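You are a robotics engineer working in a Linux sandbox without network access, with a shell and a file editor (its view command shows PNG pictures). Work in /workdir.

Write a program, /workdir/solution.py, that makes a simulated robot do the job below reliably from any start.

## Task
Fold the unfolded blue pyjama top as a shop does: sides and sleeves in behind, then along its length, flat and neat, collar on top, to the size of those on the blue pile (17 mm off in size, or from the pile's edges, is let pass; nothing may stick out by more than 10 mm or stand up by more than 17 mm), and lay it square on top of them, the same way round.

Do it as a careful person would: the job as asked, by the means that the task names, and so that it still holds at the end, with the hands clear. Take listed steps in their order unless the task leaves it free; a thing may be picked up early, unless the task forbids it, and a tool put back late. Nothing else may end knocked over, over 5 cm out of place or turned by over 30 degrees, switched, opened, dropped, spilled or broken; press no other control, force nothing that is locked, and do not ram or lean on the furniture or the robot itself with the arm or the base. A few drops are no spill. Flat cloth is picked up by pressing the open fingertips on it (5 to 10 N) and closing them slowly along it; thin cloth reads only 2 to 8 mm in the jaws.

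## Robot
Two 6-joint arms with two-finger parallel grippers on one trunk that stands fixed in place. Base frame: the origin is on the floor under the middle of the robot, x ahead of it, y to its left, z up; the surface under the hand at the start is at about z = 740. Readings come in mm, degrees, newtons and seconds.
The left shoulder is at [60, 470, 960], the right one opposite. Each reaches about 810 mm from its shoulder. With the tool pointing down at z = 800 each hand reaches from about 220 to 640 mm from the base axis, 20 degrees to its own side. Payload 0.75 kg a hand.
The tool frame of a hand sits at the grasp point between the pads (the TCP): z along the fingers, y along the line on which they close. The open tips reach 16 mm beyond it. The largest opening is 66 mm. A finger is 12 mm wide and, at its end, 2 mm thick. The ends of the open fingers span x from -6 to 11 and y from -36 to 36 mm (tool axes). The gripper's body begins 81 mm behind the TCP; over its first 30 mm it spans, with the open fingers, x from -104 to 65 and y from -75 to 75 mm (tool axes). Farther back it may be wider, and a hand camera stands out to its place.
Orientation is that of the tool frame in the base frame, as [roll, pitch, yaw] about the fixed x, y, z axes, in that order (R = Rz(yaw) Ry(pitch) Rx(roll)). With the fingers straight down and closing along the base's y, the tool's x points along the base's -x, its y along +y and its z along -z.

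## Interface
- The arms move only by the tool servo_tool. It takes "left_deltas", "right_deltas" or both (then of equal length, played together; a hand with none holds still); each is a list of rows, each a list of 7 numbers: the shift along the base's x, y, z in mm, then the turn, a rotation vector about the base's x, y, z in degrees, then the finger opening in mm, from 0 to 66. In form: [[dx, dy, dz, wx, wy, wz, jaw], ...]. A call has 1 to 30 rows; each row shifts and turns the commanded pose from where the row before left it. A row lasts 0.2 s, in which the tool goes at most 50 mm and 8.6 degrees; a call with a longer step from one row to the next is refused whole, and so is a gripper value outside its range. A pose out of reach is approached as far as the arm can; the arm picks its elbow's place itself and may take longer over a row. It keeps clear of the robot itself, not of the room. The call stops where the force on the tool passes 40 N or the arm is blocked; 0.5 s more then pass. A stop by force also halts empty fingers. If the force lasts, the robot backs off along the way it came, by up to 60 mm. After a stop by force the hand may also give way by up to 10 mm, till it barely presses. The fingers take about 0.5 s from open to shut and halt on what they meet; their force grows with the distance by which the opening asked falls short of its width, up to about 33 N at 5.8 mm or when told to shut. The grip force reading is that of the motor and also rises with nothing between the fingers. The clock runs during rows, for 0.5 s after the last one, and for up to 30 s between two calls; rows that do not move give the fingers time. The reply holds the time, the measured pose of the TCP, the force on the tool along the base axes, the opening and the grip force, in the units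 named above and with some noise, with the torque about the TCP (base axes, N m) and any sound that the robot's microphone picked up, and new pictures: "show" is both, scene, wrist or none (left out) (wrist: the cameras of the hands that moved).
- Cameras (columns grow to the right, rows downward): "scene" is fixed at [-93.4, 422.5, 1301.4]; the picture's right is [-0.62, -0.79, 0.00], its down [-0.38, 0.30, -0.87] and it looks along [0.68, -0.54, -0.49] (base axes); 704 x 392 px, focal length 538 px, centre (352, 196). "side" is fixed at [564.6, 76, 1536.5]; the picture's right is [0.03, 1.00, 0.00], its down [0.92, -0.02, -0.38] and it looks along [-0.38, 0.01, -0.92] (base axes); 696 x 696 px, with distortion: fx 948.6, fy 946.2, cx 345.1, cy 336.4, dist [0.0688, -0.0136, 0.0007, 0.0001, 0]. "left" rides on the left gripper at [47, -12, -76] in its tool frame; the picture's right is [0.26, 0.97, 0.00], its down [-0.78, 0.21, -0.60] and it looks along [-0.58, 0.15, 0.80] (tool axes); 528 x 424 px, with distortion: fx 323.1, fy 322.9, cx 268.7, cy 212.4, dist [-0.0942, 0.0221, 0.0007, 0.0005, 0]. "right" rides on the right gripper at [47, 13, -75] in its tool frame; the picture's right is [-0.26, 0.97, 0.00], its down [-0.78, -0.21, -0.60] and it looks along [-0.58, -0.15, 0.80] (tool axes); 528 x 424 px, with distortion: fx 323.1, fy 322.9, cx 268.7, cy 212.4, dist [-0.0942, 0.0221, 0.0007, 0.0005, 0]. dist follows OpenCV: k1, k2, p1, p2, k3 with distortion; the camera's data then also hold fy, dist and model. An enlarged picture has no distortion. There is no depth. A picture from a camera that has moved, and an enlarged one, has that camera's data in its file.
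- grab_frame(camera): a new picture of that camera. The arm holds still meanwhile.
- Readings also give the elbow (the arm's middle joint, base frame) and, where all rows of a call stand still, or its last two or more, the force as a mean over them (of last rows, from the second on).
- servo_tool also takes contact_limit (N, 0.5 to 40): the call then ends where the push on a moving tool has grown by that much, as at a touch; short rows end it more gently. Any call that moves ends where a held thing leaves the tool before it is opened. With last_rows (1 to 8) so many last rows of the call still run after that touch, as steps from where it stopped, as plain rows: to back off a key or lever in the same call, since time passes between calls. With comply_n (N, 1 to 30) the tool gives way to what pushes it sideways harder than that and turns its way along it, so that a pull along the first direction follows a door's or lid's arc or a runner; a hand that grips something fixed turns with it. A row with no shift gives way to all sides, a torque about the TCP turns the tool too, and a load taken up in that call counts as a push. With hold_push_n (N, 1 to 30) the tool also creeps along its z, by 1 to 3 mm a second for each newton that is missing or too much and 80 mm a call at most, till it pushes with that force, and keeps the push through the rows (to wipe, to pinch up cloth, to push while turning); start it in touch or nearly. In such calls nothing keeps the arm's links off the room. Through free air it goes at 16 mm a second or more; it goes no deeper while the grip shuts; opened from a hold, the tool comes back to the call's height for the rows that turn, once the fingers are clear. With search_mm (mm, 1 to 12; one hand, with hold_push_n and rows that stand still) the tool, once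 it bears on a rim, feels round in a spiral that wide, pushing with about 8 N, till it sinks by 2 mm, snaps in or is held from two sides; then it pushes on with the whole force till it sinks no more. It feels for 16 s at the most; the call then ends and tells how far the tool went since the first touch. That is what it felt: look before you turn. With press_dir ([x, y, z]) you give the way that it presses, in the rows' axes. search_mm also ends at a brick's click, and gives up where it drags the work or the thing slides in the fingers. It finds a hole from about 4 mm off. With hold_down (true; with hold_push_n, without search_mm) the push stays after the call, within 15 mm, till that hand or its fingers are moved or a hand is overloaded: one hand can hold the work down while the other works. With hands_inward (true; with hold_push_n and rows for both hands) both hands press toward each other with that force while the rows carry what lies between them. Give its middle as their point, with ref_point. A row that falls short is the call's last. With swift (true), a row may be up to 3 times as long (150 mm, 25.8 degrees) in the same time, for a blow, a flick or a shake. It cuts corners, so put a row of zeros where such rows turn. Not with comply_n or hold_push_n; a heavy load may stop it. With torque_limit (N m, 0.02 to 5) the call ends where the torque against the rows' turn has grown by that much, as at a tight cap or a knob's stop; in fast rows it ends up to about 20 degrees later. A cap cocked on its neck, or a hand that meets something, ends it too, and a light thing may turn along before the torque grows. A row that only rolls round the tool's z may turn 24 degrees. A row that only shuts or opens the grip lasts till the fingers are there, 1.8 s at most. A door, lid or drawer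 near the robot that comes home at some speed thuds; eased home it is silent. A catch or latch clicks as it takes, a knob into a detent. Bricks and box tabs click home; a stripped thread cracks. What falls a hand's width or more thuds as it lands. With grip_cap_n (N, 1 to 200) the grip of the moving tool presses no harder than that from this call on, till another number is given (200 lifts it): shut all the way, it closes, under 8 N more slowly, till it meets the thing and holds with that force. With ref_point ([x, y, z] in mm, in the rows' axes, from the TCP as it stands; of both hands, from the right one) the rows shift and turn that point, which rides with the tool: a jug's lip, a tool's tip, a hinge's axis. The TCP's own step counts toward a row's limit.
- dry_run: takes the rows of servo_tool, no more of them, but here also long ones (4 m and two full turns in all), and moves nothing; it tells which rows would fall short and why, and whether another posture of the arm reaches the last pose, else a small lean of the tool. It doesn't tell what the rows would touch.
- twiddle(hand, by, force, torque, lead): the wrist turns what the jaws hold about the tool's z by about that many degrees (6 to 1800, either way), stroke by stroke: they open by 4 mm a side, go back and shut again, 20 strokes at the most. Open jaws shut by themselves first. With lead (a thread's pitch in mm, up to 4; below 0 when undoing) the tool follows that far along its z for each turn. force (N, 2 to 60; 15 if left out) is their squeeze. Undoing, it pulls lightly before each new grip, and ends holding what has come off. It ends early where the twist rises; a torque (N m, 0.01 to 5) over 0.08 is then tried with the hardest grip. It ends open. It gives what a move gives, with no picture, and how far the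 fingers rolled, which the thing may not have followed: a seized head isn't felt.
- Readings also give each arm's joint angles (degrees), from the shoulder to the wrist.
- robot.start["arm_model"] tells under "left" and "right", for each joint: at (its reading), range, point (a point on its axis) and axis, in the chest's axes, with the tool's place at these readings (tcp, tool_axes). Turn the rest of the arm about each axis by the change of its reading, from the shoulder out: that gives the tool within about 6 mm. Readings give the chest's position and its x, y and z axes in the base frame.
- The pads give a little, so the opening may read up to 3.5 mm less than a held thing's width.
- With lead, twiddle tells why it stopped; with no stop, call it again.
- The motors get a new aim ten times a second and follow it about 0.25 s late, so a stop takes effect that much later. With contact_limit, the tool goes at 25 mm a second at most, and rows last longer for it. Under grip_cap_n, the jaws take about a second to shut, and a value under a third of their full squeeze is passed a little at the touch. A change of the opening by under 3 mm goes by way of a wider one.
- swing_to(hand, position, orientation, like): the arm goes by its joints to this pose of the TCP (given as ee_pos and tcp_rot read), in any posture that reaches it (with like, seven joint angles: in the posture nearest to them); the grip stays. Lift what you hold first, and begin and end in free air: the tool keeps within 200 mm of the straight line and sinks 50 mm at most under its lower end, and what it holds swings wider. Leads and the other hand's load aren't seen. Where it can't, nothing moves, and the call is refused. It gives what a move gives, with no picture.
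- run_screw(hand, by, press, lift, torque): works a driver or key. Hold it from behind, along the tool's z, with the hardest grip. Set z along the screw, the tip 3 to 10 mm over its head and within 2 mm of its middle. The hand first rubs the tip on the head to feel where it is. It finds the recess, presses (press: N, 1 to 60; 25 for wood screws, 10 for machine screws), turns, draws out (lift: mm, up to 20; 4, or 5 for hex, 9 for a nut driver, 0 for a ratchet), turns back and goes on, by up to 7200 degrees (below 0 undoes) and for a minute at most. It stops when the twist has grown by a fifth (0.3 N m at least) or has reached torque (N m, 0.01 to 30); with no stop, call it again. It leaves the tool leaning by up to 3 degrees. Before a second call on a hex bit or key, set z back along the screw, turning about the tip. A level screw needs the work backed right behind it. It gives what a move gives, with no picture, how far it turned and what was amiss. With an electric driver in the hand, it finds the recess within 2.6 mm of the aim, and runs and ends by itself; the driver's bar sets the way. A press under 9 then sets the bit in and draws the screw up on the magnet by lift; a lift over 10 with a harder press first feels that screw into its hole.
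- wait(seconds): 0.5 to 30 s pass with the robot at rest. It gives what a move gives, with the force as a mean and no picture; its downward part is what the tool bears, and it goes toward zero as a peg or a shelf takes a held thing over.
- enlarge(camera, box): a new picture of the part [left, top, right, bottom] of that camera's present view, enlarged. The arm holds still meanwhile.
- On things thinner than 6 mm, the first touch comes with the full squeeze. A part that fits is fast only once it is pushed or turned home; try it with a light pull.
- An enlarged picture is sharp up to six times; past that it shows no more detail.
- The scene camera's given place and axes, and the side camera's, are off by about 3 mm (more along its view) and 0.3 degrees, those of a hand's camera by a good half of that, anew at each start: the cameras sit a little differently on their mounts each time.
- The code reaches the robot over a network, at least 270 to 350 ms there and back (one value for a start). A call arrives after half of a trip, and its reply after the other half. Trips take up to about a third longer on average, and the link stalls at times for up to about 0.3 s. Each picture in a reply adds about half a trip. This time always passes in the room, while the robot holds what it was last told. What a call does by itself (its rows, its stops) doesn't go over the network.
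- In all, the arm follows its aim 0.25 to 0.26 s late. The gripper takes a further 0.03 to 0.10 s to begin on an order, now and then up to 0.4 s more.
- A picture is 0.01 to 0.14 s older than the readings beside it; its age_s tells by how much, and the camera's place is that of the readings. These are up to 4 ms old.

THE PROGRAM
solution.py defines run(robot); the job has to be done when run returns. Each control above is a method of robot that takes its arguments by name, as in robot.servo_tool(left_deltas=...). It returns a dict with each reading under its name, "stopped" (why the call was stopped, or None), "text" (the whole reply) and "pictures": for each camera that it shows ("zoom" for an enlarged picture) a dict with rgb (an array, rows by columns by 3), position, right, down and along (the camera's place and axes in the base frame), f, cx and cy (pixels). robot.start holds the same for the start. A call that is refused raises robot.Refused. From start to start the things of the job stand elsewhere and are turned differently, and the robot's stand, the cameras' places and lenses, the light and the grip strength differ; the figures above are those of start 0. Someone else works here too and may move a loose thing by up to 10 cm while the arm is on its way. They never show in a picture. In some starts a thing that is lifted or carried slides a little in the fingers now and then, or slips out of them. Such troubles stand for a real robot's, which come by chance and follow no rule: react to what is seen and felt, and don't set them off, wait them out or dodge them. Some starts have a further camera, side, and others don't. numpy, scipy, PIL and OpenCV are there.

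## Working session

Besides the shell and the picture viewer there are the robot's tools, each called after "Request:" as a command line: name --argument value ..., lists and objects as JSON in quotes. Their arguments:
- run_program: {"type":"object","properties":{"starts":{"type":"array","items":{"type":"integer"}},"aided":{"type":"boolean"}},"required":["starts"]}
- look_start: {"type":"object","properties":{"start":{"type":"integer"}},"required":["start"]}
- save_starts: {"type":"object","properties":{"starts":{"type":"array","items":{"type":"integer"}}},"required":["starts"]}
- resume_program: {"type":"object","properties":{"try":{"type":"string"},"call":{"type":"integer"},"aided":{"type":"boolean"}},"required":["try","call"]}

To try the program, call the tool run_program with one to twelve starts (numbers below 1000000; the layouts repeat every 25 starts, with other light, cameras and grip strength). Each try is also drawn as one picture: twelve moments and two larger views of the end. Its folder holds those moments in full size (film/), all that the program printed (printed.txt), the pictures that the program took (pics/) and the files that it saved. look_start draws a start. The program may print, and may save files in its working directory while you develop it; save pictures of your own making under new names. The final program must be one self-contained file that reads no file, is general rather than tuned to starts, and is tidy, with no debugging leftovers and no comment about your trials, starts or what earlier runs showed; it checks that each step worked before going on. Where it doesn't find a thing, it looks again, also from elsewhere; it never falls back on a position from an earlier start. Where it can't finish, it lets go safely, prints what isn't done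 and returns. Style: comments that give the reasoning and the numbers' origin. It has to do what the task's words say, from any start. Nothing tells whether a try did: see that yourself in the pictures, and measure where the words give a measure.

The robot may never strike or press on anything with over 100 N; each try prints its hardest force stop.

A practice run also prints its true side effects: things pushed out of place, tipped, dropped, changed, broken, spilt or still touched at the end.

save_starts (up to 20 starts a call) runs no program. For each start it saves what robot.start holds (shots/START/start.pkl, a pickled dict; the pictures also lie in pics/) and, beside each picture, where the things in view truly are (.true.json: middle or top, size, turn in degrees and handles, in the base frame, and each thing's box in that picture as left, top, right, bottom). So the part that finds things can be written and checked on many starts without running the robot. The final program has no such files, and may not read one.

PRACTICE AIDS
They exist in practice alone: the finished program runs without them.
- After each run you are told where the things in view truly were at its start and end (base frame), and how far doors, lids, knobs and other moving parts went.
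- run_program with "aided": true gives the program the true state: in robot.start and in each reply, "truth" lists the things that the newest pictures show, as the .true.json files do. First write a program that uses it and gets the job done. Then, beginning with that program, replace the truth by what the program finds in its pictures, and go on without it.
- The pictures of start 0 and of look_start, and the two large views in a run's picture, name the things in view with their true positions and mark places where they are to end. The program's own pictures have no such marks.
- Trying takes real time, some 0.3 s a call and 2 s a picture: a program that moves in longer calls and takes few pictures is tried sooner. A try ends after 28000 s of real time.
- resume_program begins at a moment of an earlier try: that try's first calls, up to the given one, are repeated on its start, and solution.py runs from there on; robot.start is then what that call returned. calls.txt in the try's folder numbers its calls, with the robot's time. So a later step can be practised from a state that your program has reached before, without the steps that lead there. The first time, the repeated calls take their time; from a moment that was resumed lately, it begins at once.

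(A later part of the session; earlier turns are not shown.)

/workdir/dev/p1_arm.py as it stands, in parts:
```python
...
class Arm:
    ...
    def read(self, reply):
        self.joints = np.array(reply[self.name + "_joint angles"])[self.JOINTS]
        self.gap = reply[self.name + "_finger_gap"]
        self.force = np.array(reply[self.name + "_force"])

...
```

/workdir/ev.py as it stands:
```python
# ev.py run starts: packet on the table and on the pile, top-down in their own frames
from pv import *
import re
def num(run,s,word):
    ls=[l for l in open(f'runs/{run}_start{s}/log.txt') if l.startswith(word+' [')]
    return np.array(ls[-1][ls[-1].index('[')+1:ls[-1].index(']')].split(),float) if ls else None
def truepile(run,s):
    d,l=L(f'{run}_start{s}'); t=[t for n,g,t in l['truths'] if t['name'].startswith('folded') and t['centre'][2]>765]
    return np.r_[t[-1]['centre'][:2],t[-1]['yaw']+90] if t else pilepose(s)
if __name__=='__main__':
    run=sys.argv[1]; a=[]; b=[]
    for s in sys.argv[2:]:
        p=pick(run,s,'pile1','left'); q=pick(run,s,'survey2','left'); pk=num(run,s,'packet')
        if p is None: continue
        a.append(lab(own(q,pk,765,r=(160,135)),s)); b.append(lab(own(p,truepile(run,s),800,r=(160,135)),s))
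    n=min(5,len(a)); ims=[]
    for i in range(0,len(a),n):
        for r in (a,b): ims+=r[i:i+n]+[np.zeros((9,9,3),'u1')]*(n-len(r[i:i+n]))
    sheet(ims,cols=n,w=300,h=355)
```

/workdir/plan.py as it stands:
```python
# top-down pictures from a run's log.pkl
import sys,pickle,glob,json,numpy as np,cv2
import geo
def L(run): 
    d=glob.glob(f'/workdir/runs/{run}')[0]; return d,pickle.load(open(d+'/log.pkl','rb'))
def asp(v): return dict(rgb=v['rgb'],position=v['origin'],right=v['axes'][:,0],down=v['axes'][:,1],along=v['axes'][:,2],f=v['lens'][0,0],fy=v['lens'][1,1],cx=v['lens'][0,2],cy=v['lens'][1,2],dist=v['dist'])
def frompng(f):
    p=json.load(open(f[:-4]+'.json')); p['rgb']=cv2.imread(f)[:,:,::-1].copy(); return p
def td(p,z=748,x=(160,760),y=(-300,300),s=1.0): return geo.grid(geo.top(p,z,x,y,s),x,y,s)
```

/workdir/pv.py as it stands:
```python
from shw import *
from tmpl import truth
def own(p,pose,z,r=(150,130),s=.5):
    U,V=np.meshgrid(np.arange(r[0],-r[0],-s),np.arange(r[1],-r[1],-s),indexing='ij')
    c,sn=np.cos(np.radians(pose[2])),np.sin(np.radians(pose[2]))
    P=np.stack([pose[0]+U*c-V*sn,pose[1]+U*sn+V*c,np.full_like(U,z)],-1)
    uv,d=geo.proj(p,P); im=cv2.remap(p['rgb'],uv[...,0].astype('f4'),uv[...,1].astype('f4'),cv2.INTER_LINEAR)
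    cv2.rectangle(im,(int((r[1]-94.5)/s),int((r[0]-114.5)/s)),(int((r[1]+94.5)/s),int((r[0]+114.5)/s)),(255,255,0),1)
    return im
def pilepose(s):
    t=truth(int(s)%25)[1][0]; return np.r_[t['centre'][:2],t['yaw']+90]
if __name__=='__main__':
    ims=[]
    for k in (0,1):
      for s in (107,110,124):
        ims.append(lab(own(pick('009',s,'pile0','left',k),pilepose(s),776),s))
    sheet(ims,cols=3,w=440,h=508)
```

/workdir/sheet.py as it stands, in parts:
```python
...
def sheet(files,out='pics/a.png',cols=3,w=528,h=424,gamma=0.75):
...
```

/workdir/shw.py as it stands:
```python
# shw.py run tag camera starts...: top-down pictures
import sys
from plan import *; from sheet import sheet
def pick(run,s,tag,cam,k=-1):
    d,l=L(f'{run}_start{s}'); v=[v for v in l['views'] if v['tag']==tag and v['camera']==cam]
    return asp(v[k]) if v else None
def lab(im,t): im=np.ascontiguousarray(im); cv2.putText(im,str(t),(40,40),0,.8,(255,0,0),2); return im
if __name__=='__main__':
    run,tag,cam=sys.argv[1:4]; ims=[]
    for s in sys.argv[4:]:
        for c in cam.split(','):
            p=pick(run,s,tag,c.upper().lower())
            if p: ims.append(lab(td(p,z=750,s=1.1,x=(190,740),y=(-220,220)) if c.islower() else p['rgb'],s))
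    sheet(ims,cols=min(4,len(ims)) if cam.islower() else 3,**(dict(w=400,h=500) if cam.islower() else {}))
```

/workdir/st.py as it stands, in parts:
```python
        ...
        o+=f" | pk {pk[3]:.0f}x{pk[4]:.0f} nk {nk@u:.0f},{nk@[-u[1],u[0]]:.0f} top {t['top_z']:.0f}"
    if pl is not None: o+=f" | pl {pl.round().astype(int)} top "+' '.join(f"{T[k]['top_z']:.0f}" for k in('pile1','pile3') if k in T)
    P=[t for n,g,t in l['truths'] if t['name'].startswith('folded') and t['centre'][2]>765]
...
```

Request:
run_program --starts '[525,526,527,528,530,531,533,534,536,538,540,542]' --aided true

```text
start 525: the program ran to its end; ended at 156 s after 65 calls; force stops 0; side effects: none; picture: runs/020_start525/film.png
truly, at the start (base frame, mm): unfolded blue pyjama top middle [436.0, 49.0, 742.0], its own corners (two of the hem, then the upper outer ends) [[648.0, 240.0, 742.0], [684.0, -91.0, 742.0], [349.0, -214.0, 743.0], [295.0, 288.0, 743.0]], the middle of its top edge [234.0, 27.0, 742.0], 100% lying open; folded blue pyjama top middle [361.0, 475.0, 771.0], turned -84.0 degrees; folded blue pyjama top middle [361.0, 482.0, 750.0], turned -87.0 degrees; parcel leaflet middle [642.0, 520.0, 873.0], turned 90.0 degrees
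truly, at the end (base frame, mm): unfolded blue pyjama top middle [356.0, 473.0, 796.0], its own corners (two of the hem, then the upper outer ends) [[409.0, 559.0, 787.0], [436.0, 412.0, 787.0], [385.0, 512.0, 804.0], [388.0, 548.0, 800.0]], the middle of its top edge [460.0, 497.0, 783.0], 28% lying open; folded blue pyjama top middle [361.0, 475.0, 771.0], turned -84.0 degrees; folded blue pyjama top middle [361.0, 482.0, 750.0], turned -87.0 degrees; small brown box back top flap middle [872.0, 192.0, 754.0], turned to 0.0 degrees (shut 90.0, open 0.0); parcel leaflet middle [642.0, 520.0, 873.0], turned 90.0 degrees
truly, parts that move: small brown box front top flap turns from 90 (shut) to 0 (open) degrees: 0 at the start, 0 to 0 on the way, 0 at the end; small brown box back top flap turns from 90 (shut) to 0 (open) degrees: 0 at the start, 0 to 0 on the way, 0 at the end; small brown box right top flap turns from 90 (shut) to 0 (open) degrees: -0 at the start, -0 to -0 on the way, -0 at the end; small brown box left wall turns from 90 (shut) to 0 (open) degrees: 2 at the start, 2 to 2 on the way, 2 at the end; small brown box back wall turns from 90 (shut) to 0 (open) degrees: 178 at the start, 178 to 178 on the way, 178 at the end; small brown box left top flap turns from 90 (shut) to 0 (open) degrees: 0 at the start, 0 to 0 on the way, 0 at the end

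start 526: the program ran to its end; ended at 149 s after 65 calls; force stops 0; side effects: none; picture: runs/020_start526/film.png
truly, at the start (base frame, mm): unfolded blue pyjama top middle [436.0, -69.0, 742.0], its own corners (two of the hem, then the upper outer ends) [[628.0, 142.0, 742.0], [697.0, -184.0, 742.0], [376.0, -339.0, 743.0], [273.0, 154.0, 742.0]], the middle of its top edge [238.0, -110.0, 742.0], 100% lying open; folded blue pyjama top middle [328.0, 397.0, 771.0], turned -67.0 degrees; folded blue pyjama top middle [325.0, 400.0, 750.0], turned -70.0 degrees; parcel leaflet middle [591.0, 420.0, 873.0], turned 90.0 degrees
truly, at the end (base frame, mm): unfolded blue pyjama top middle [327.0, 382.0, 793.0], its own corners (two of the hem, then the upper outer ends) [[372.0, 477.0, 784.0], [430.0, 325.0, 779.0], [337.0, 439.0, 801.0], [369.0, 462.0, 796.0]], the middle of its top edge [433.0, 432.0, 784.0], 30% lying open; folded blue pyjama top middle [328.0, 397.0, 771.0], turned -67.0 degrees; folded blue pyjama top middle [325.0, 400.0, 750.0], turned -70.0 degrees; parcel leaflet middle [591.0, 420.0, 873.0], turned 90.0 degrees; small brown box front top flap middle [822.0, -53.0, 745.0], turned to 0.0 degrees (shut 90.0, open 0.0); small brown box left top flap middle [826.0, -80.0, 751.0], turned to 0.0 degrees (shut 90.0, open 0.0)
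truly, parts that move: small brown box back top flap turns from 90 (shut) to 0 (open) degrees: 0 at the start, 0 to 0 on the way, 0 at the end; small brown box right top flap turns from 90 (shut) to 0 (open) degrees: -0 at the start, -0 to -0 on the way, -0 at the end; small brown box left top flap turns from 90 (shut) to 0 (open) degrees: 0 at the start, 0 to 0 on the way, 0 at the end; small brown box front top flap turns from 90 (shut) to 0 (open) degrees: 0 at the start, 0 to 0 on the way, 0 at the end; small brown box back wall turns from 90 (shut) to 0 (open) degrees: 178 at the start, 178 to 178 on the way, 178 at the end; small brown box right wall turns from 90 (shut) to 0 (open) degrees: 2 at the start, 2 to 2 on the way, 2 at the end

start 527: the program ran to its end; ended at 153 s after 65 calls; force stops 0; side effects: none; picture: runs/020_start527/film.png
truly, at the start (base frame, mm): unfolded blue pyjama top middle [437.0, -27.0, 742.0], its own corners (two of the hem, then the upper outer ends) [[647.0, 166.0, 742.0], [687.0, -164.0, 742.0], [354.0, -291.0, 743.0], [292.0, 210.0, 743.0]], the middle of its top edge [236.0, -52.0, 742.0], 100% lying open; folded blue pyjama top middle [332.0, 406.0, 771.0], turned -115.0 degrees; folded blue pyjama top middle [330.0, 415.0, 750.0], turned -118.0 degrees
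truly, at the end (base frame, mm): unfolded blue pyjama top middle [322.0, 414.0, 795.0], its own corners (two of the hem, then the upper outer ends) [[422.0, 452.0, 788.0], [370.0, 307.0, 788.0], [364.0, 449.0, 804.0], [399.0, 456.0, 799.0]], the middle of its top edge [434.0, 391.0, 783.0], 28% lying open; folded blue pyjama top middle [332.0, 406.0, 771.0], turned -115.0 degrees; folded blue pyjama top middle [330.0, 415.0, 750.0], turned -118.0 degrees; small brown box back top flap middle [822.0, 142.0, 754.0], turned to 0.0 degrees (shut 90.0, open 0.0); parcel leaflet middle [591.0, 470.0, 873.0], turned 90.0 degrees; small brown box front top flap middle [822.0, -3.0, 745.0], turned to 0.0 degrees (shut 90.0, open 0.0); small brown box right top flap middle [826.0, 170.0, 747.0], turned to -0.0 degrees (shut 90.0, open 0.0); small brown box left top flap middle [826.0, -30.0, 751.0], turned to 0.0 degrees (shut 90.0, open 0.0)
truly, parts that move: small brown box back top flap turns from 90 (shut) to 0 (open) degrees: 0 at the start, 0 to 0 on the way, 0 at the end; small brown box right top flap turns from 90 (shut) to 0 (open) degrees: -0 at the start, -0 to -0 on the way, -0 at the end; small brown box front top flap turns from 90 (shut) to 0 (open) degrees: 0 at the start, 0 to 0 on the way, 0 at the end; small brown box left top flap turns from 90 (shut) to 0 (open) degrees: 0 at the start, 0 to 0 on the way, 0 at the end; small brown box left wall turns from 90 (shut) to 0 (open) degrees: 2 at the start, 2 to 2 on the way, 2 at the end; small brown box back wall turns from 90 (shut) to 0 (open) degrees: 178 at the start, 178 to 178 on the way, 178 at the end

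start 528: the program ran to its end; ended at 174 s after 77 calls; force stops 0; side effects: none; picture: runs/020_start528/film.png
truly, at the start (base frame, mm): unfolded blue pyjama top middle [467.0, -88.0, 742.0], its own corners (two of the hem, then the upper outer ends) [[709.0, 64.0, 742.0], [687.0, -269.0, 742.0], [336.0, -332.0, 743.0], [369.0, 172.0, 743.0]], the middle of its top edge [265.0, -75.0, 742.0], 100% lying open; folded blue pyjama top middle [356.0, 378.0, 771.0], turned -82.0 degrees; folded blue pyjama top middle [356.0, 386.0, 750.0], turned -84.0 degrees
truly, at the end (base frame, mm): unfolded blue pyjama top middle [373.0, 306.0, 777.0], its own corners (two of the hem, then the upper outer ends) [[487.0, 253.0, 747.0], [381.0, 150.0, 746.0], [390.0, 185.0, 755.0], [430.0, 341.0, 784.0]], the middle of its top edge [457.0, 367.0, 783.0], 35% lying open; folded blue pyjama top middle [356.0, 378.0, 771.0], turned -82.0 degrees; folded blue pyjama top middle [356.0, 386.0, 750.0], turned -84.0 degrees; parcel leaflet middle [641.0, 420.0, 873.0], turned 90.0 degrees; small brown box back top flap middle [872.0, 92.0, 754.0], turned to 0.0 degrees (shut 90.0, open 0.0); small brown box right top flap middle [876.0, 120.0, 747.0], turned to -0.0 degrees (shut 90.0, open 0.0)
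truly, parts that move: small brown box back top flap turns from 90 (shut) to 0 (open) degrees: 0 at the start, 0 to 0 on the way, 0 at the end; small brown box front top flap turns from 90 (shut) to 0 (open) degrees: 0 at the start, 0 to 0 on the way, 0 at the end; small brown box right top flap turns from 90 (shut) to 0 (open) degrees: -0 at the start, -0 to -0 on the way, -0 at the end; small brown box left top flap turns from 90 (shut) to 0 (open) degrees: 0 at the start, 0 to 0 on the way, 0 at the end; small brown box back wall turns from 90 (shut) to 0 (open) degrees: 178 at the start, 178 to 178 on the way, 178 at the end; small brown box right wall turns from 90 (shut) to 0 (open) degrees: 2 at the start, 2 to 2 on the way, 2 at the end

start 530: the program ran to its end; ended at 150 s after 65 calls; force stops 0; side effects: none; picture: runs/020_start530/film.png
truly, at the start (base frame, mm): unfolded blue pyjama top middle [416.0, -10.0, 742.0], its own corners (two of the hem, then the upper outer ends) [[628.0, 181.0, 742.0], [664.0, -150.0, 742.0], [331.0, -272.0, 742.0], [275.0, 229.0, 743.0]], the middle of its top edge [214.0, -32.0, 742.0], 100% lying open; folded blue pyjama top middle [323.0, 401.0, 771.0], turned -70.0 degrees; folded blue pyjama top middle [321.0, 405.0, 750.0], turned -73.0 degrees
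truly, at the end (base frame, mm): unfolded blue pyjama top middle [326.0, 397.0, 795.0], its own corners (two of the hem, then the upper outer ends) [[377.0, 482.0, 788.0], [398.0, 340.0, 789.0], [357.0, 391.0, 786.0], [393.0, 450.0, 789.0]], the middle of its top edge [424.0, 407.0, 783.0], 30% lying open; folded blue pyjama top middle [323.0, 402.0, 771.0], turned -70.0 degrees; folded blue pyjama top middle [321.0, 405.0, 750.0], turned -73.0 degrees; parcel leaflet middle [591.0, 470.0, 873.0], turned 90.0 degrees; small brown box back top flap middle [822.0, 142.0, 754.0], turned to 0.0 degrees (shut 90.0, open 0.0); small brown box right top flap middle [826.0, 170.0, 747.0], turned to -0.0 degrees (shut 90.0, open 0.0); small brown box front top flap middle [822.0, -3.0, 745.0], turned to 0.0 degrees (shut 90.0, open 0.0); small brown box left top flap middle [826.0, -30.0, 751.0], turned to 0.0 degrees (shut 90.0, open 0.0)
truly, parts that move: small brown box back top flap turns from 90 (shut) to 0 (open) degrees: 0 at the start, 0 to 0 on the way, 0 at the end; small brown box right top flap turns from 90 (shut) to 0 (open) degrees: -0 at the start, -0 to -0 on the way, -0 at the end; small brown box front top flap turns from 90 (shut) to 0 (open) degrees: 0 at the start, 0 to 0 on the way, 0 at the end; small brown box left top flap turns from 90 (shut) to 0 (open) degrees: 0 at the start, 0 to 0 on the way, 0 at the end; small brown box left wall turns from 90 (shut) to 0 (open) degrees: 2 at the start, 2 to 2 on the way, 2 at the end; small brown box back wall turns from 90 (shut) to 0 (open) degrees: 178 at the start, 178 to 178 on the way, 178 at the end; small brown box right wall turns from 90 (shut) to 0 (open) degrees: 2 at the start, 2 to 2 on the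 way, 2 at the end

start 531: the program ran to its end; ended at 145 s after 65 calls; force stops 0; side effects: none; picture: runs/020_start531/film.png
truly, at the start (base frame, mm): unfolded blue pyjama top middle [432.0, -68.0, 742.0], its own corners (two of the hem, then the upper outer ends) [[646.0, 121.0, 742.0], [679.0, -210.0, 742.0], [343.0, -330.0, 743.0], [292.0, 172.0, 743.0]], the middle of its top edge [230.0, -88.0, 742.0], 100% lying open; folded blue pyjama top middle [356.0, 394.0, 771.0], turned -96.0 degrees; folded blue pyjama top middle [354.0, 392.0, 750.0], turned -99.0 degrees
truly, at the end (base frame, mm): unfolded blue pyjama top middle [345.0, 399.0, 795.0], its own corners (two of the hem, then the upper outer ends) [[422.0, 473.0, 787.0], [422.0, 306.0, 789.0], [410.0, 355.0, 786.0], [406.0, 441.0, 794.0]], the middle of its top edge [462.0, 410.0, 783.0], 30% lying open; folded blue pyjama top middle [356.0, 394.0, 771.0], turned -96.0 degrees; folded blue pyjama top middle [354.0, 392.0, 750.0], turned -99.0 degrees; parcel leaflet middle [641.0, 420.0, 873.0], turned 90.0 degrees; small brown box back top flap middle [872.0, 92.0, 754.0], turned to 0.0 degrees (shut 90.0, open 0.0); small brown box right top flap middle [876.0, 120.0, 747.0], turned to -0.0 degrees (shut 90.0, open 0.0)
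truly, parts that move: small brown box left top flap turns from 90 (shut) to 0 (open) degrees: 0 at the start, 0 to 0 on the way, 0 at the end; small brown box front top flap turns from 90 (shut) to 0 (open) degrees: 0 at the start, 0 to 0 on the way, 0 at the end; small brown box back top flap turns from 90 (shut) to 0 (open) degrees: 0 at the start, 0 to 0 on the way, 0 at the end; small brown box right top flap turns from 90 (shut) to 0 (open) degrees: -0 at the start, -0 to -0 on the way, -0 at the end; small brown box back wall turns from 90 (shut) to 0 (open) degrees: 178 at the start, 178 to 178 on the way, 178 at the end; small brown box left wall turns from 90 (shut) to 0 (open) degrees: 2 at the start, 2 to 2 on the way, 2 at the end; small brown box right wall turns from 90 (shut) to 0 (open) degrees: 2 at the start, 2 to 2 on the way, 2 at the end

start 533: the program ran to its end; ended at 148 s after 65 calls; force stops 0; side effects: none; picture: runs/020_start533/film.png
truly, at the start (base frame, mm): unfolded blue pyjama top middle [429.0, -53.0, 742.0], its own corners (two of the hem, then the upper outer ends) [[643.0, 136.0, 742.0], [676.0, -195.0, 742.0], [341.0, -315.0, 743.0], [289.0, 187.0, 743.0]], the middle of its top edge [227.0, -73.0, 742.0], 100% lying open; folded blue pyjama top middle [386.0, 369.0, 771.0], turned -97.0 degrees; folded blue pyjama top middle [385.0, 366.0, 750.0], turned -100.0 degrees
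truly, at the end (base frame, mm): unfolded blue pyjama top middle [384.0, 362.0, 797.0], its own corners (two of the hem, then the upper outer ends) [[456.0, 433.0, 787.0], [452.0, 280.0, 787.0], [403.0, 363.0, 793.0], [444.0, 383.0, 787.0]], the middle of its top edge [492.0, 364.0, 783.0], 28% lying open; folded blue pyjama top middle [387.0, 369.0, 771.0], turned -97.0 degrees; folded blue pyjama top middle [385.0, 366.0, 750.0], turned -100.0 degrees; parcel leaflet middle [641.0, 420.0, 873.0], turned 90.0 degrees; small brown box back top flap middle [872.0, 92.0, 754.0], turned to 0.0 degrees (shut 90.0, open 0.0); small brown box right top flap middle [876.0, 120.0, 747.0], turned to -0.0 degrees (shut 90.0, open 0.0); small brown box front top flap middle [872.0, -53.0, 745.0], turned to 0.0 degrees (shut 90.0, open 0.0); small brown box left top flap middle [876.0, -80.0, 751.0], turned to 0.0 degrees (shut 90.0, open 0.0); pink baby slipper middle [865.0, 264.0, 763.0], turned -86.0 degrees
truly, parts that move: small brown box back top flap turns from 90 (shut) to 0 (open) degrees: 0 at the start, 0 to 0 on the way, 0 at the end; small brown box back wall turns from 90 (shut) to 0 (open) degrees: 178 at the start, 178 to 178 on the way, 178 at the end; small brown box right wall turns from 90 (shut) to 0 (open) degrees: 2 at the start, 2 to 2 on the way, 2 at the end; small brown box front top flap turns from 90 (shut) to 0 (open) degrees: 0 at the start, 0 to 0 on the way, 0 at the end; small brown box right top flap turns from 90 (shut) to 0 (open) degrees: -0 at the start, -0 to -0 on the way, -0 at the end; small brown box left top flap turns from 90 (shut) to 0 (open) degrees: 0 at the start, 0 to 0 on the way, 0 at the end

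start 534: the program ran to its end; ended at 159 s after 71 calls; force stops 0; side effects: none; picture: runs/020_start534/film.png
truly, at the start (base frame, mm): unfolded blue pyjama top middle [420.0, -13.0, 742.0], its own corners (two of the hem, then the upper outer ends) [[630.0, 180.0, 742.0], [669.0, -151.0, 742.0], [336.0, -277.0, 743.0], [276.0, 224.0, 743.0]], the middle of its top edge [219.0, -37.0, 742.0], 100% lying open; folded blue pyjama top middle [333.0, 405.0, 771.0], turned -71.0 degrees; folded blue pyjama top middle [331.0, 411.0, 750.0], turned -74.0 degrees; parcel leaflet middle [591.0, 470.0, 873.0], turned 90.0 degrees
truly, at the end (base frame, mm): unfolded blue pyjama top middle [339.0, 407.0, 794.0], its own corners (two of the hem, then the upper outer ends) [[390.0, 470.0, 789.0], [432.0, 318.0, 750.0], [347.0, 473.0, 804.0], [360.0, 521.0, 779.0]], the middle of its top edge [437.0, 446.0, 783.0], 28% lying open; folded blue pyjama top middle [333.0, 405.0, 771.0], turned -71.0 degrees; folded blue pyjama top middle [331.0, 411.0, 750.0], turned -74.0 degrees; parcel leaflet middle [591.0, 470.0, 873.0], turned 90.0 degrees; pink baby slipper middle [815.0, 314.0, 763.0], turned -86.0 degrees
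truly, parts that move: small brown box back top flap turns from 90 (shut) to 0 (open) degrees: 0 at the start, 0 to 0 on the way, 0 at the end; small brown box right top flap turns from 90 (shut) to 0 (open) degrees: -0 at the start, -0 to -0 on the way, -0 at the end; small brown box front top flap turns from 90 (shut) to 0 (open) degrees: 0 at the start, 0 to 0 on the way, 0 at the end; small brown box left top flap turns from 90 (shut) to 0 (open) degrees: 0 at the start, 0 to 0 on the way, 0 at the end; small brown box back wall turns from 90 (shut) to 0 (open) degrees: 178 at the start, 178 to 178 on the way, 178 at the end

start 536: the program ran to its end; ended at 147 s after 65 calls; force stops 0; side effects: none; picture: runs/020_start536/film.png
truly, at the start (base frame, mm): unfolded blue pyjama top middle [457.0, -65.0, 742.0], its own corners (two of the hem, then the upper outer ends) [[678.0, 116.0, 742.0], [698.0, -216.0, 742.0], [358.0, -324.0, 743.0], [327.0, 180.0, 743.0]], the middle of its top edge [254.0, -77.0, 742.0], 100% lying open; folded blue pyjama top middle [358.0, 376.0, 771.0], turned -96.0 degrees; folded blue pyjama top middle [356.0, 374.0, 750.0], turned -99.0 degrees
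truly, at the end (base frame, mm): unfolded blue pyjama top middle [358.0, 372.0, 795.0], its own corners (two of the hem, then the upper outer ends) [[442.0, 417.0, 785.0], [397.0, 271.0, 786.0], [397.0, 281.0, 800.0], [423.0, 386.0, 794.0]], the middle of its top edge [457.0, 350.0, 783.0], 28% lying open; folded blue pyjama top middle [358.0, 376.0, 771.0], turned -96.0 degrees; folded blue pyjama top middle [356.0, 374.0, 750.0], turned -99.0 degrees; parcel leaflet middle [641.0, 420.0, 873.0], turned 90.0 degrees; small brown box back top flap middle [872.0, 92.0, 754.0], turned to 0.0 degrees (shut 90.0, open 0.0)
truly, parts that move: small brown box left top flap turns from 90 (shut) to 0 (open) degrees: 0 at the start, 0 to 0 on the way, 0 at the end; small brown box back top flap turns from 90 (shut) to 0 (open) degrees: 0 at the start, 0 to 0 on the way, 0 at the end; small brown box front top flap turns from 90 (shut) to 0 (open) degrees: 0 at the start, 0 to 0 on the way, 0 at the end; small brown box right top flap turns from 90 (shut) to 0 (open) degrees: -0 at the start, -0 to -0 on the way, -0 at the end; small brown box left wall turns from 90 (shut) to 0 (open) degrees: 2 at the start, 2 to 2 on the way, 2 at the end; small brown box back wall turns from 90 (shut) to 0 (open) degrees: 178 at the start, 178 to 178 on the way, 178 at the end; small brown box right wall turns from 90 (shut) to 0 (open) degrees: 2 at the start, 2 to 2 on the way, 2 at the end

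start 538: the program ran to its end; ended at 150 s after 65 calls; force stops 0; side effects: none; picture: runs/020_start538/film.png
truly, at the start (base frame, mm): unfolded blue pyjama top middle [432.0, -38.0, 742.0], its own corners (two of the hem, then the upper outer ends) [[629.0, 168.0, 742.0], [690.0, -159.0, 742.0], [365.0, -307.0, 743.0], [273.0, 189.0, 743.0]], the middle of its top edge [233.0, -76.0, 742.0], 100% lying open; folded blue pyjama top middle [342.0, 403.0, 771.0], turned -95.0 degrees; folded blue pyjama top middle [340.0, 402.0, 750.0], turned -97.0 degrees
truly, at the end (base frame, mm): unfolded blue pyjama top middle [362.0, 401.0, 795.0], its own corners (two of the hem, then the upper outer ends) [[441.0, 462.0, 787.0], [415.0, 309.0, 788.0], [409.0, 432.0, 797.0], [435.0, 475.0, 797.0]], the middle of its top edge [459.0, 376.0, 781.0], 27% lying open; folded blue pyjama top middle [342.0, 403.0, 771.0], turned -95.0 degrees; folded blue pyjama top middle [340.0, 402.0, 750.0], turned -97.0 degrees; small brown box back top flap middle [822.0, 142.0, 754.0], turned to 0.0 degrees (shut 90.0, open 0.0); small brown box front top flap middle [822.0, -3.0, 745.0], turned to 0.0 degrees (shut 90.0, open 0.0); small brown box right top flap middle [826.0, 170.0, 747.0], turned to -0.0 degrees (shut 90.0, open 0.0); parcel leaflet middle [591.0, 470.0, 873.0], turned 90.0 degrees; small brown box left top flap middle [826.0, -30.0, 751.0], turned to 0.0 degrees (shut 90.0, open 0.0); pink baby slipper middle [815.0, 314.0, 763.0], turned -86.0 degrees
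truly, parts that move: small brown box back top flap turns from 90 (shut) to 0 (open) degrees: 0 at the start, 0 to 0 on the way, 0 at the end; small brown box right top flap turns from 90 (shut) to 0 (open) degrees: -0 at the start, -0 to -0 on the way, -0 at the end; small brown box front top flap turns from 90 (shut) to 0 (open) degrees: 0 at the start, 0 to 0 on the way, 0 at the end; small brown box left top flap turns from 90 (shut) to 0 (open) degrees: 0 at the start, 0 to 0 on the way, 0 at the end; small brown box left wall turns from 90 (shut) to 0 (open) degrees: 2 at the start, 2 to 2 on the way, 2 at the end; small brown box back wall turns from 90 (shut) to 0 (open) degrees: 178 at the start, 178 to 178 on the way, 178 at the end

start 540: the program ran to its end; ended at 149 s after 65 calls; force stops 0; side effects: none; picture: runs/020_start540/film.png
truly, at the start (base frame, mm): unfolded blue pyjama top middle [429.0, -21.0, 742.0], its own corners (two of the hem, then the upper outer ends) [[633.0, 179.0, 742.0], [683.0, -150.0, 742.0], [354.0, -288.0, 743.0], [277.0, 211.0, 743.0]], the middle of its top edge [228.0, -52.0, 742.0], 100% lying open; folded blue pyjama top middle [330.0, 440.0, 771.0], turned -83.0 degrees; folded blue pyjama top middle [330.0, 447.0, 750.0], turned -85.0 degrees; parcel leaflet middle [591.0, 470.0, 873.0], turned 90.0 degrees
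truly, at the end (base frame, mm): unfolded blue pyjama top middle [330.0, 426.0, 795.0], its own corners (two of the hem, then the upper outer ends) [[394.0, 497.0, 788.0], [407.0, 354.0, 785.0], [389.0, 390.0, 790.0], [384.0, 512.0, 798.0]], the middle of its top edge [439.0, 426.0, 783.0], 28% lying open; folded blue pyjama top middle [330.0, 440.0, 771.0], turned -83.0 degrees; folded blue pyjama top middle [330.0, 447.0, 750.0], turned -85.0 degrees; parcel leaflet middle [591.0, 470.0, 873.0], turned 90.0 degrees; small brown box back top flap middle [822.0, 142.0, 754.0], turned to 0.0 degrees (shut 90.0, open 0.0); small brown box front top flap middle [822.0, -2.0, 745.0], turned to 0.0 degrees (shut 90.0, open 0.0); small brown box right top flap middle [826.0, 170.0, 747.0], turned to -0.0 degrees (shut 90.0, open 0.0); small brown box left top flap middle [826.0, -30.0, 751.0], turned to 0.0 degrees (shut 90.0, open 0.0); pink baby slipper middle [815.0, 315.0, 763.0], turned -86.0 degrees
truly, parts that move: small brown box back top flap turns from 90 (shut) to 0 (open) degrees: 0 at the start, 0 to 0 on the way, 0 at the end; small brown box right top flap turns from 90 (shut) to 0 (open) degrees: -0 at the start, -0 to -0 on the way, -0 at the end; small brown box front top flap turns from 90 (shut) to 0 (open) degrees: 0 at the start, 0 to 0 on the way, 0 at the end; small brown box left top flap turns from 90 (shut) to 0 (open) degrees: 0 at the start, 0 to 0 on the way, 0 at the end; small brown box left wall turns from 90 (shut) to 0 (open) degrees: 2 at the start, 2 to 2 on the way, 2 at the end; small brown box back wall turns from 90 (shut) to 0 (open) degrees: 178 at the start, 178 to 178 on the way, 178 at the end; small brown box right wall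 turns from 90 (shut) to 0 (open) degrees: 2 at the start, 2 to 2 on the way, 2 at the end

start 542: the program ran to its end; ended at 148 s after 65 calls; force stops 0; side effects: none; picture: runs/020_start542/film.png
truly, at the start (base frame, mm): unfolded blue pyjama top middle [423.0, -19.0, 742.0], its own corners (two of the hem, then the upper outer ends) [[626.0, 181.0, 742.0], [677.0, -148.0, 742.0], [348.0, -286.0, 743.0], [271.0, 212.0, 743.0]], the middle of its top edge [223.0, -50.0, 742.0], 100% lying open; folded blue pyjama top middle [336.0, 408.0, 771.0], turned -94.0 degrees; folded blue pyjama top middle [335.0, 408.0, 750.0], turned -96.0 degrees; parcel leaflet middle [591.0, 470.0, 873.0], turned 90.0 degrees
truly, at the end (base frame, mm): unfolded blue pyjama top middle [326.0, 411.0, 796.0], its own corners (two of the hem, then the upper outer ends) [[402.0, 481.0, 787.0], [403.0, 336.0, 788.0], [361.0, 455.0, 795.0], [383.0, 375.0, 796.0]], the middle of its top edge [437.0, 408.0, 783.0], 28% lying open; folded blue pyjama top middle [336.0, 408.0, 771.0], turned -94.0 degrees; folded blue pyjama top middle [335.0, 408.0, 750.0], turned -96.0 degrees; small brown box back top flap middle [822.0, 142.0, 754.0], turned to 0.0 degrees (shut 90.0, open 0.0); small brown box front top flap middle [822.0, -3.0, 745.0], turned to 0.0 degrees (shut 90.0, open 0.0); small brown box right top flap middle [826.0, 170.0, 747.0], turned to -0.0 degrees (shut 90.0, open 0.0); parcel leaflet middle [591.0, 470.0, 873.0], turned 90.0 degrees; small brown box left top flap middle [826.0, -30.0, 751.0], turned to 0.0 degrees (shut 90.0, open 0.0); pink baby slipper middle [815.0, 314.0, 763.0], turned -86.0 degrees
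truly, parts that move: small brown box back top flap turns from 90 (shut) to 0 (open) degrees: 0 at the start, 0 to 0 on the way, 0 at the end; small brown box right top flap turns from 90 (shut) to 0 (open) degrees: -0 at the start, -0 to -0 on the way, -0 at the end; small brown box front top flap turns from 90 (shut) to 0 (open) degrees: 0 at the start, 0 to 0 on the way, 0 at the end; small brown box left top flap turns from 90 (shut) to 0 (open) degrees: 0 at the start, 0 to 0 on the way, 0 at the end; small brown box left wall turns from 90 (shut) to 0 (open) degrees: 2 at the start, 2 to 2 on the way, 2 at the end; small brown box back wall turns from 90 (shut) to 0 (open) degrees: 178 at the start, 178 to 178 on the way, 178 at the end
```

```bash
cd /workdir; python3 - <<'E'
s=open('st.py').read()
s=s.replace("""' '.join(f"{T[k]['top_z']:.0f}" for k in('pile1','pile3') if k in T)""","""' '.join(f"{k[2:] if k[:2]=='t_' else ''}{T[k]['top_z']:.0f}" for k in T if k=='pile1' or k[:2]=='t_')""")
open('st.py','w').write(s)
E
python3 st.py 020; python3 ev.py 020 525 526 527 530 531 533 534 536 540 542
```

```text
525 g 2.5,2.8 4.2,4.2 7.8 7.0 | st [-2 92 85 87 71 81 88] | pk 234x182 nk 48,-7 top 778 | pl [4 -2 -1 227 190] top 829 p820 s819 o820 pile 0
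526 g 2.2,2.2 3.5,3.9 6.4 6.3 | st [3 138 93 87 79 84 87] | pk 234x197 nk 35,9 top 775 | pl [2 -9 1 230 192] top 820 o817 s816 c816 pile 0
527 g 2.6,2.2 3.5,3.8 7.0 6.1 | st [1 97 84 90 86 88 88] | pk 237x181 nk 42,1 top 780 | pl [1 -7 -3 216 184] top 821 s821 c817 i819 pile 0
528 g 2.1,2.5 4.2,3.6 3.8 3.6 8.2 3.4 | st [0 91 86 90 85 83 90] | pk 225x194 nk 21,7 top 787 | pl [0 -15 3 216 193] top 819 i818 p816 c815 pile 0
530 g 2.2,2.5 3.1,4.0 6.9 6.1 | st [-1 92 85 90 87 88 94] | pk 224x198 nk 40,-14 top 783 | pl [0 -20 -6 230 204] top 819 c823 s823 o823 pile 1
531 g 2.4,2.1 3.8,3.8 7.3 6.3 | st [0 87 85 86 97 93 86] | pk 233x192 nk 40,7 top 787 | pl [2 -2 -1 222 198] top 828 p824 i824 o822 pile 0
533 g 2.4,2.4 4.1,3.7 6.5 5.4 | st [0 86 83 91 89 84 88] | pk 230x183 nk 36,-4 top 779 | pl [0 -1 4 226 194] top 827 o819 i820 p817 pile 1
534 g 2.2,2.6 4.1,4.1 4.1 9.6 9.2 | st [-1 103 93 91 86 88 86] | pk 223x194 nk 24,2 top 798 | pl [0 0 3 220 208] top 833 s820 p819 c833 pile 0
536 g 2.4,2.4 4.1,3.7 6.8 5.1 | st [1 104 93 89 86 89 86] | pk 235x195 nk 41,1 top 778 | pl [-2 -8 -3 226 194] top 825 i819 c825 s821 pile 0
538 g 2.4,2.4 2.8,4.0 8.4 7.6 | st [0 97 89 91 90 88 87] | pk 233x187 nk 36,-2 top 778 | pl [5 -8 2 228 186] top 835 c830 o830 p829 pile 0
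540 g 2.5,2.2 3.8,3.4 7.6 6.5 | st [-1 91 86 90 87 88 91] | pk 236x193 nk 38,-7 top 784 | pl [-1 -19 -3 224 194] top 823 p816 o816 c817 pile 0
542 g 2.4,2.4 3.8,2.8 8.8 8.0 | st [-1 96 86 93 84 88 88] | pk 226x190 nk 39,-17 top 782 | pl [-5 1 0 242 185] top 831 s823 o820 i820 pile 0
```

View /workdir/pics/a.png

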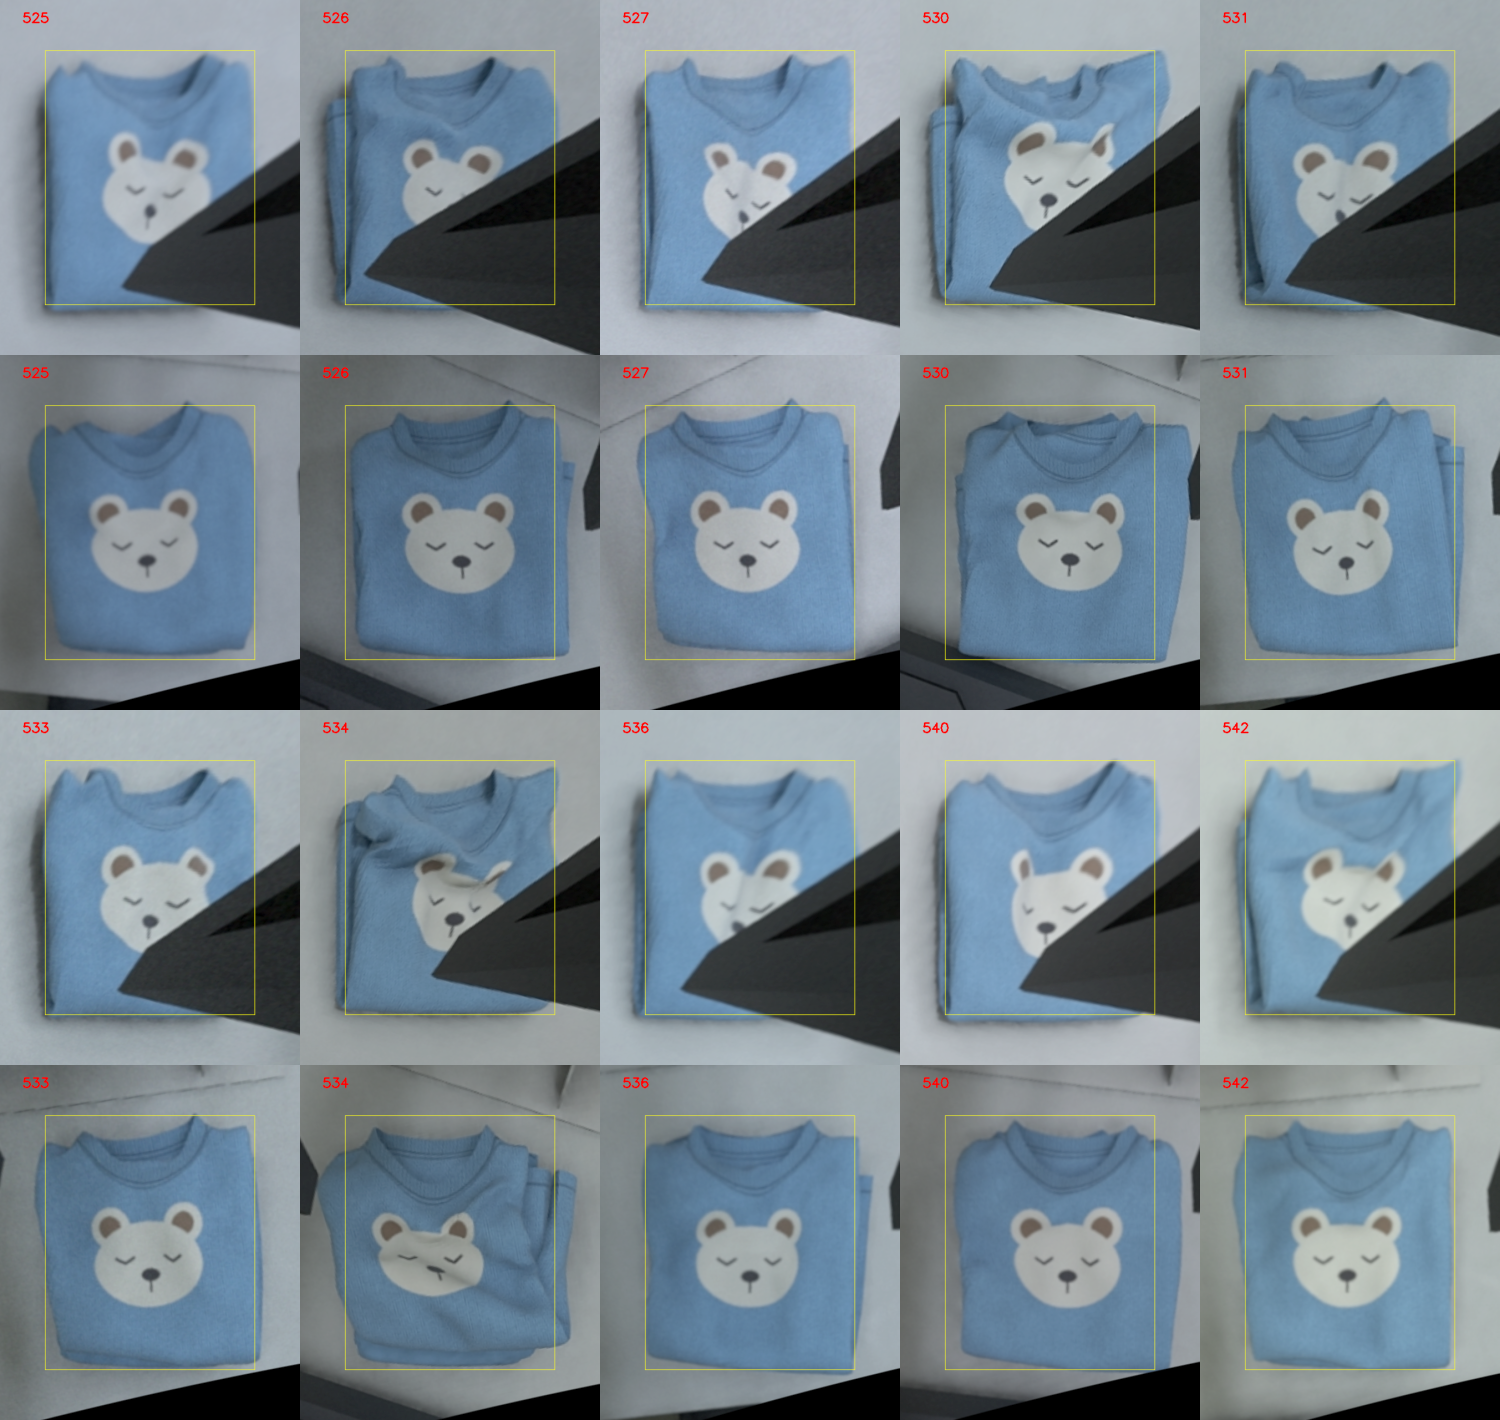

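```bash
cd /workdir; python3 - <<'E'
from shw import *
ims=[]
for s in (528,534,530):
    for tag,c,k in (('open2','left',-1),('sweep','left',-1),('survey2','scene',-1),('close','left',2)):
        p=pick('020',s,tag,c,k); im=p['rgb']
        if c=='scene': im=cv2.resize(im[150:350,260:510],None,fx=2,fy=2)
        ims.append(lab(np.clip(im*1.3,0,255).astype('u1'),f'{s} {tag} {c}'))
sheet(ims,cols=4,w=400,h=320)
E
for s in 528 534 530 542 525; do echo $s; grep -A1 -E "lengthwise (raise|flip|lay|open2|sweep|up2)" runs/020_start$s/log.txt | grep -v '^--' | grep -v "^hem" | sed -E 's/F=\[[^]]*\]//g; s/truth \[\[.*\]\]//; s/#.*lengthwise//' | paste - - | cut -c1-210; grep "^hem" runs/020_start$s/log.txt; done
```

```text
528
 raise | l [210.7  13.2 889.4] e=[ 1.9 -0.5  0.4]  gap=4.0 | r [ 206.5 -133.8  896.7] e=[-3.2  1.8  7.8]  gap=3.4	    neck [185.0, -62.0, 891.0] top 908.0 open 0.42
 flip | l [489.4   7.  800.5] e=[3.6 1.8 3.5]  gap=4.0 | r [ 484.2 -142.9  798. ] e=[1.4 1.1 1. ]  gap=3.1	    neck [490.0, -69.0, 816.0] top 824.0 open 0.25
 lay | l [490.3   5.8 778.4] e=[1.5 0.6 1.4]  gap=4.0 | r [ 487.6 -143.4  777.8] e=[1.8 0.7 0.8]  gap=3.1	    neck [494.0, -69.0, 796.0] top 803.0 open 0.25
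 open2 | l [502.7  15.6 772.4] e=[-0.1  4.4 -4.5]  gap=30.0 | r [ 500.3 -149.6  777.1] e=[0.5 1.1 0.2]  gap=30.2	    neck [532.0, -55.0, 762.0] top 791.0 open 0.26
 sweep | l [545.    9.6 775.5] e=[0.2 3.1 1.5]  gap=30.0 | r [ 540.8 -149.2  772.8] e=[-1.  -1.8 -1.2]  gap=30.2	    neck [540.0, -61.0, 742.0] top 785.0 open 0.27
 up2 | l [420.4 131.7 935.8] e=[ 0.4  1.7 -4.2]  gap=65.9 | r [ 420.1 -127.9  936.8] e=[ 0.1  2.1 -3.2]  gap=65.9	    neck [541.0, -61.0, 742.0] top 787.0 open 0.27
hem [528.5 -64.2  -1.1  91.5  91.7] [538.2 -57.3   0.3  87.6  84.6] 267
534
 raise | l [205.1  59.2 895.7] e=[-2.3  3.2  5.6]  gap=3.3 | r [199.9 -92.1 896.7] e=[-3.7 -1.6  6.5]  gap=4.1	    neck [180.0, -24.0, 894.0] top 908.0 open 0.44
 flip | l [489.7  37.8 801.9] e=[ 1.  -1.1  3.8]  gap=3.3 | r [ 480.6 -105.2  802.1] e=[-1.7  2.5  3.9]  gap=3.7	    neck [478.0, -44.0, 790.0] top 825.0 open 0.25
 lay | l [491.1  38.8 780.2] e=[-0.6  0.1  2. ]  gap=3.3 | r [ 487.1 -106.5  780.3] e=[1.8 1.2 2.2]  gap=3.7	    neck [483.0, -43.0, 781.0] top 807.0 open 0.25
 open2 | l [505.4  44.4 777.3] e=[-0.6 -0.  -0.8]  gap=30.3 | r [ 500.7 -113.5  777.9] e=[ 1.7  1.2 -0.3]  gap=30.0	    neck [488.0, -43.0, 780.0] top 806.0 open 0.25
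 sweep | l [546.3  38.5 776.3] e=[-1.4 -0.1  1.2]  gap=30.3 | r [ 541.6 -110.3  776.8] e=[0.5 2.3 1.6]  gap=30.0	    neck [547.0, -38.0, 746.0] top 798.0 open 0.27
 up2 | l [418.7 128.4 934.6] e=[-1.3 -1.6 -5.4]  gap=65.9 | r [ 420.9 -127.4  932. ] e=[ 0.9  2.6 -8. ]  gap=65.9	#37 85.9s rt671 survey survey2 | l [ 331.8  189.9 1018.7] e=[ 1.8 -0.1 -1.3]  gap=65.9 | r [ 332
hem [529.3 -30.3  -2.5  93.5  93.6] [534.9 -23.1  -1.4  94.6  90.3] 269
530
 raise | l [206.9  50.9 898.1] e=[-1.7 -1.9  8. ]  gap=3.0 | r [203.6 -99.  901.2] e=[-2.5  2.5 11. ]  gap=3.9	    neck [172.0, -20.0, 895.0] top 912.0 open 0.42
 flip | l [493.1  18.7 799.8] e=[ 5.3 -5.7  1.7]  gap=3.0 | r [ 482.7 -129.1  796.2] e=[ 1.5  0.7 -1.9]  gap=3.8	    neck [480.0, -56.0, 793.0] top 817.0 open 0.24
 lay | l [490.8  25.8 777.8] e=[ 0.1  1.5 -0.4]  gap=3.0 | r [ 486.  -129.6  779.3] e=[1.8 0.3 1.1]  gap=3.8	    neck [488.0, -49.0, 795.0] top 803.0 open 0.25
 open2 | l [501.9  34.6 770.8] e=[-3.1  4.6 -7.4]  gap=30.0 | r [ 500.4 -137.6  777. ] e=[ 2.5 -0.7 -1.1]  gap=29.8	    neck [548.0, -56.0, 765.0] top 802.0 open 0.27
 sweep | l [544.2  27.2 776.1] e=[-2.6  2.9  0.9]  gap=30.0 | r [ 543.3 -134.1  775.9] e=[3.2 0.5 0.7]  gap=29.8	    neck [553.0, -57.0, 750.0] top 783.0 open 0.29
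 up2 | l [416.7 132.8 932.9] e=[-3.3  2.8 -7.1]  gap=66.0 | r [ 422.2 -129.2  939.8] e=[ 2.2  0.8 -0.2]  gap=65.8	    neck [553.0, -56.0, 750.0] top 783.0 open 0.3
hem [530.  -44.6  -2.4  89.6  90.9] [535.2 -25.9  -0.9  89.7  86.5] 244
542
 raise | l [208.6  52.8 897.2] e=[ 0.3 -0.8  6.2]  gap=3.8 | r [204.9 -95.1 897. ] e=[-1.6  1.8  5.9]  gap=2.8	    neck [186.0, -33.0, 900.0] top 908.0 open 0.41
 flip | l [495.4  43.2 800.7] e=[0.5 1.9 1.7]  gap=3.5 | r [ 492.5 -106.7  800.4] e=[-1.3  2.6  1.4]  gap=2.8	    neck [485.0, -47.0, 803.0] top 825.0 open 0.22
 lay | l [498.9  41.3 779.3] e=[1.1 0.  0.3]  gap=3.5 | r [ 498.2 -108.4  779.8] e=[1.5 0.9 0.8]  gap=2.8	 open2 | l [511.7  49.3 774. ] e=[-0.1  1.8 -5. ]  gap=30.4 | r [ 511.4 -115.1  778.2] e=[ 0.6  0.7 -0.9
    neck [491.0, -48.0, 791.0] top 803.0 open 0.23	 sweep | l [554.5  45.  777.8] e=[0.7 1.8 1.8]  gap=30.4 | r [ 553.2 -112.4  777.1] e=[ 0.5 -0.3  1.1]  gap=29.7
    neck [558.0, -59.0, 761.0] top 803.0 open 0.26	 up2 | l [422.  129.8 935.2] e=[ 2.  -0.2 -4.8]  gap=66.1 | r [ 422.5 -127.7  934.1] e=[ 2.5  2.3 -5.9]  gap=65.8
    neck [567.0, -55.0, 742.0] top 782.0 open 0.27	
hem [538.7 -28.3  -0.4  89.1  88.9] [536.  -24.7  -0.7  90.3  87. ] 206
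525
 raise | l [206.2  60.8 895.6] e=[-2.2  1.   5.6]  gap=3.4 | r [203.2 -83.  890.7] e=[0.5 1.8 0.8]  gap=3.9	    neck [180.0, -13.0, 894.0] top 902.0 open 0.4
 flip | l [492.7  44.3 798. ] e=[-3.9  4.1  0.1]  gap=3.4 | r [ 489.7 -102.9  802.1] e=[-0.3  1.4  4.1]  gap=3.9	    neck [479.0, -38.0, 811.0] top 828.0 open 0.23
 lay | l [500.6  39.2 779.1] e=[ 1.  -0.9  1.1]  gap=3.4 | r [ 492.9 -104.3  782.6] e=[-0.1  0.2  4.6]  gap=3.9	    neck [490.0, -39.0, 800.0] top 808.0 open 0.23
 open2 | l [513.3  46.  776.8] e=[-0.6  0.1 -1.1]  gap=30.2 | r [ 508.8 -111.3  782. ] e=[2.1 0.2 4.1]  gap=29.7	    neck [480.0, -36.0, 789.0] top 802.0 open 0.24
 sweep | l [557.6  41.2 776.6] e=[1.9 1.3 1.6]  gap=30.2 | r [ 548.2 -112.9  777.4] e=[-0.6 -3.5  2.4]  gap=29.7	    neck [525.0, -40.0, 778.0] top 800.0 open 0.25
 up2 | l [424.8 127.1 938. ] e=[ 4.8 -2.9 -2. ]  gap=66.1 | r [ 420.6 -129.1  936.5] e=[ 0.6  0.9 -3.5]  gap=65.8	    neck [573.0, -40.0, 742.0] top 778.0 open 0.28
hem [536.7 -28.   -2.6  82.3  84.6] [535.3 -18.2  -2.3  81.6  82.7] 290
```

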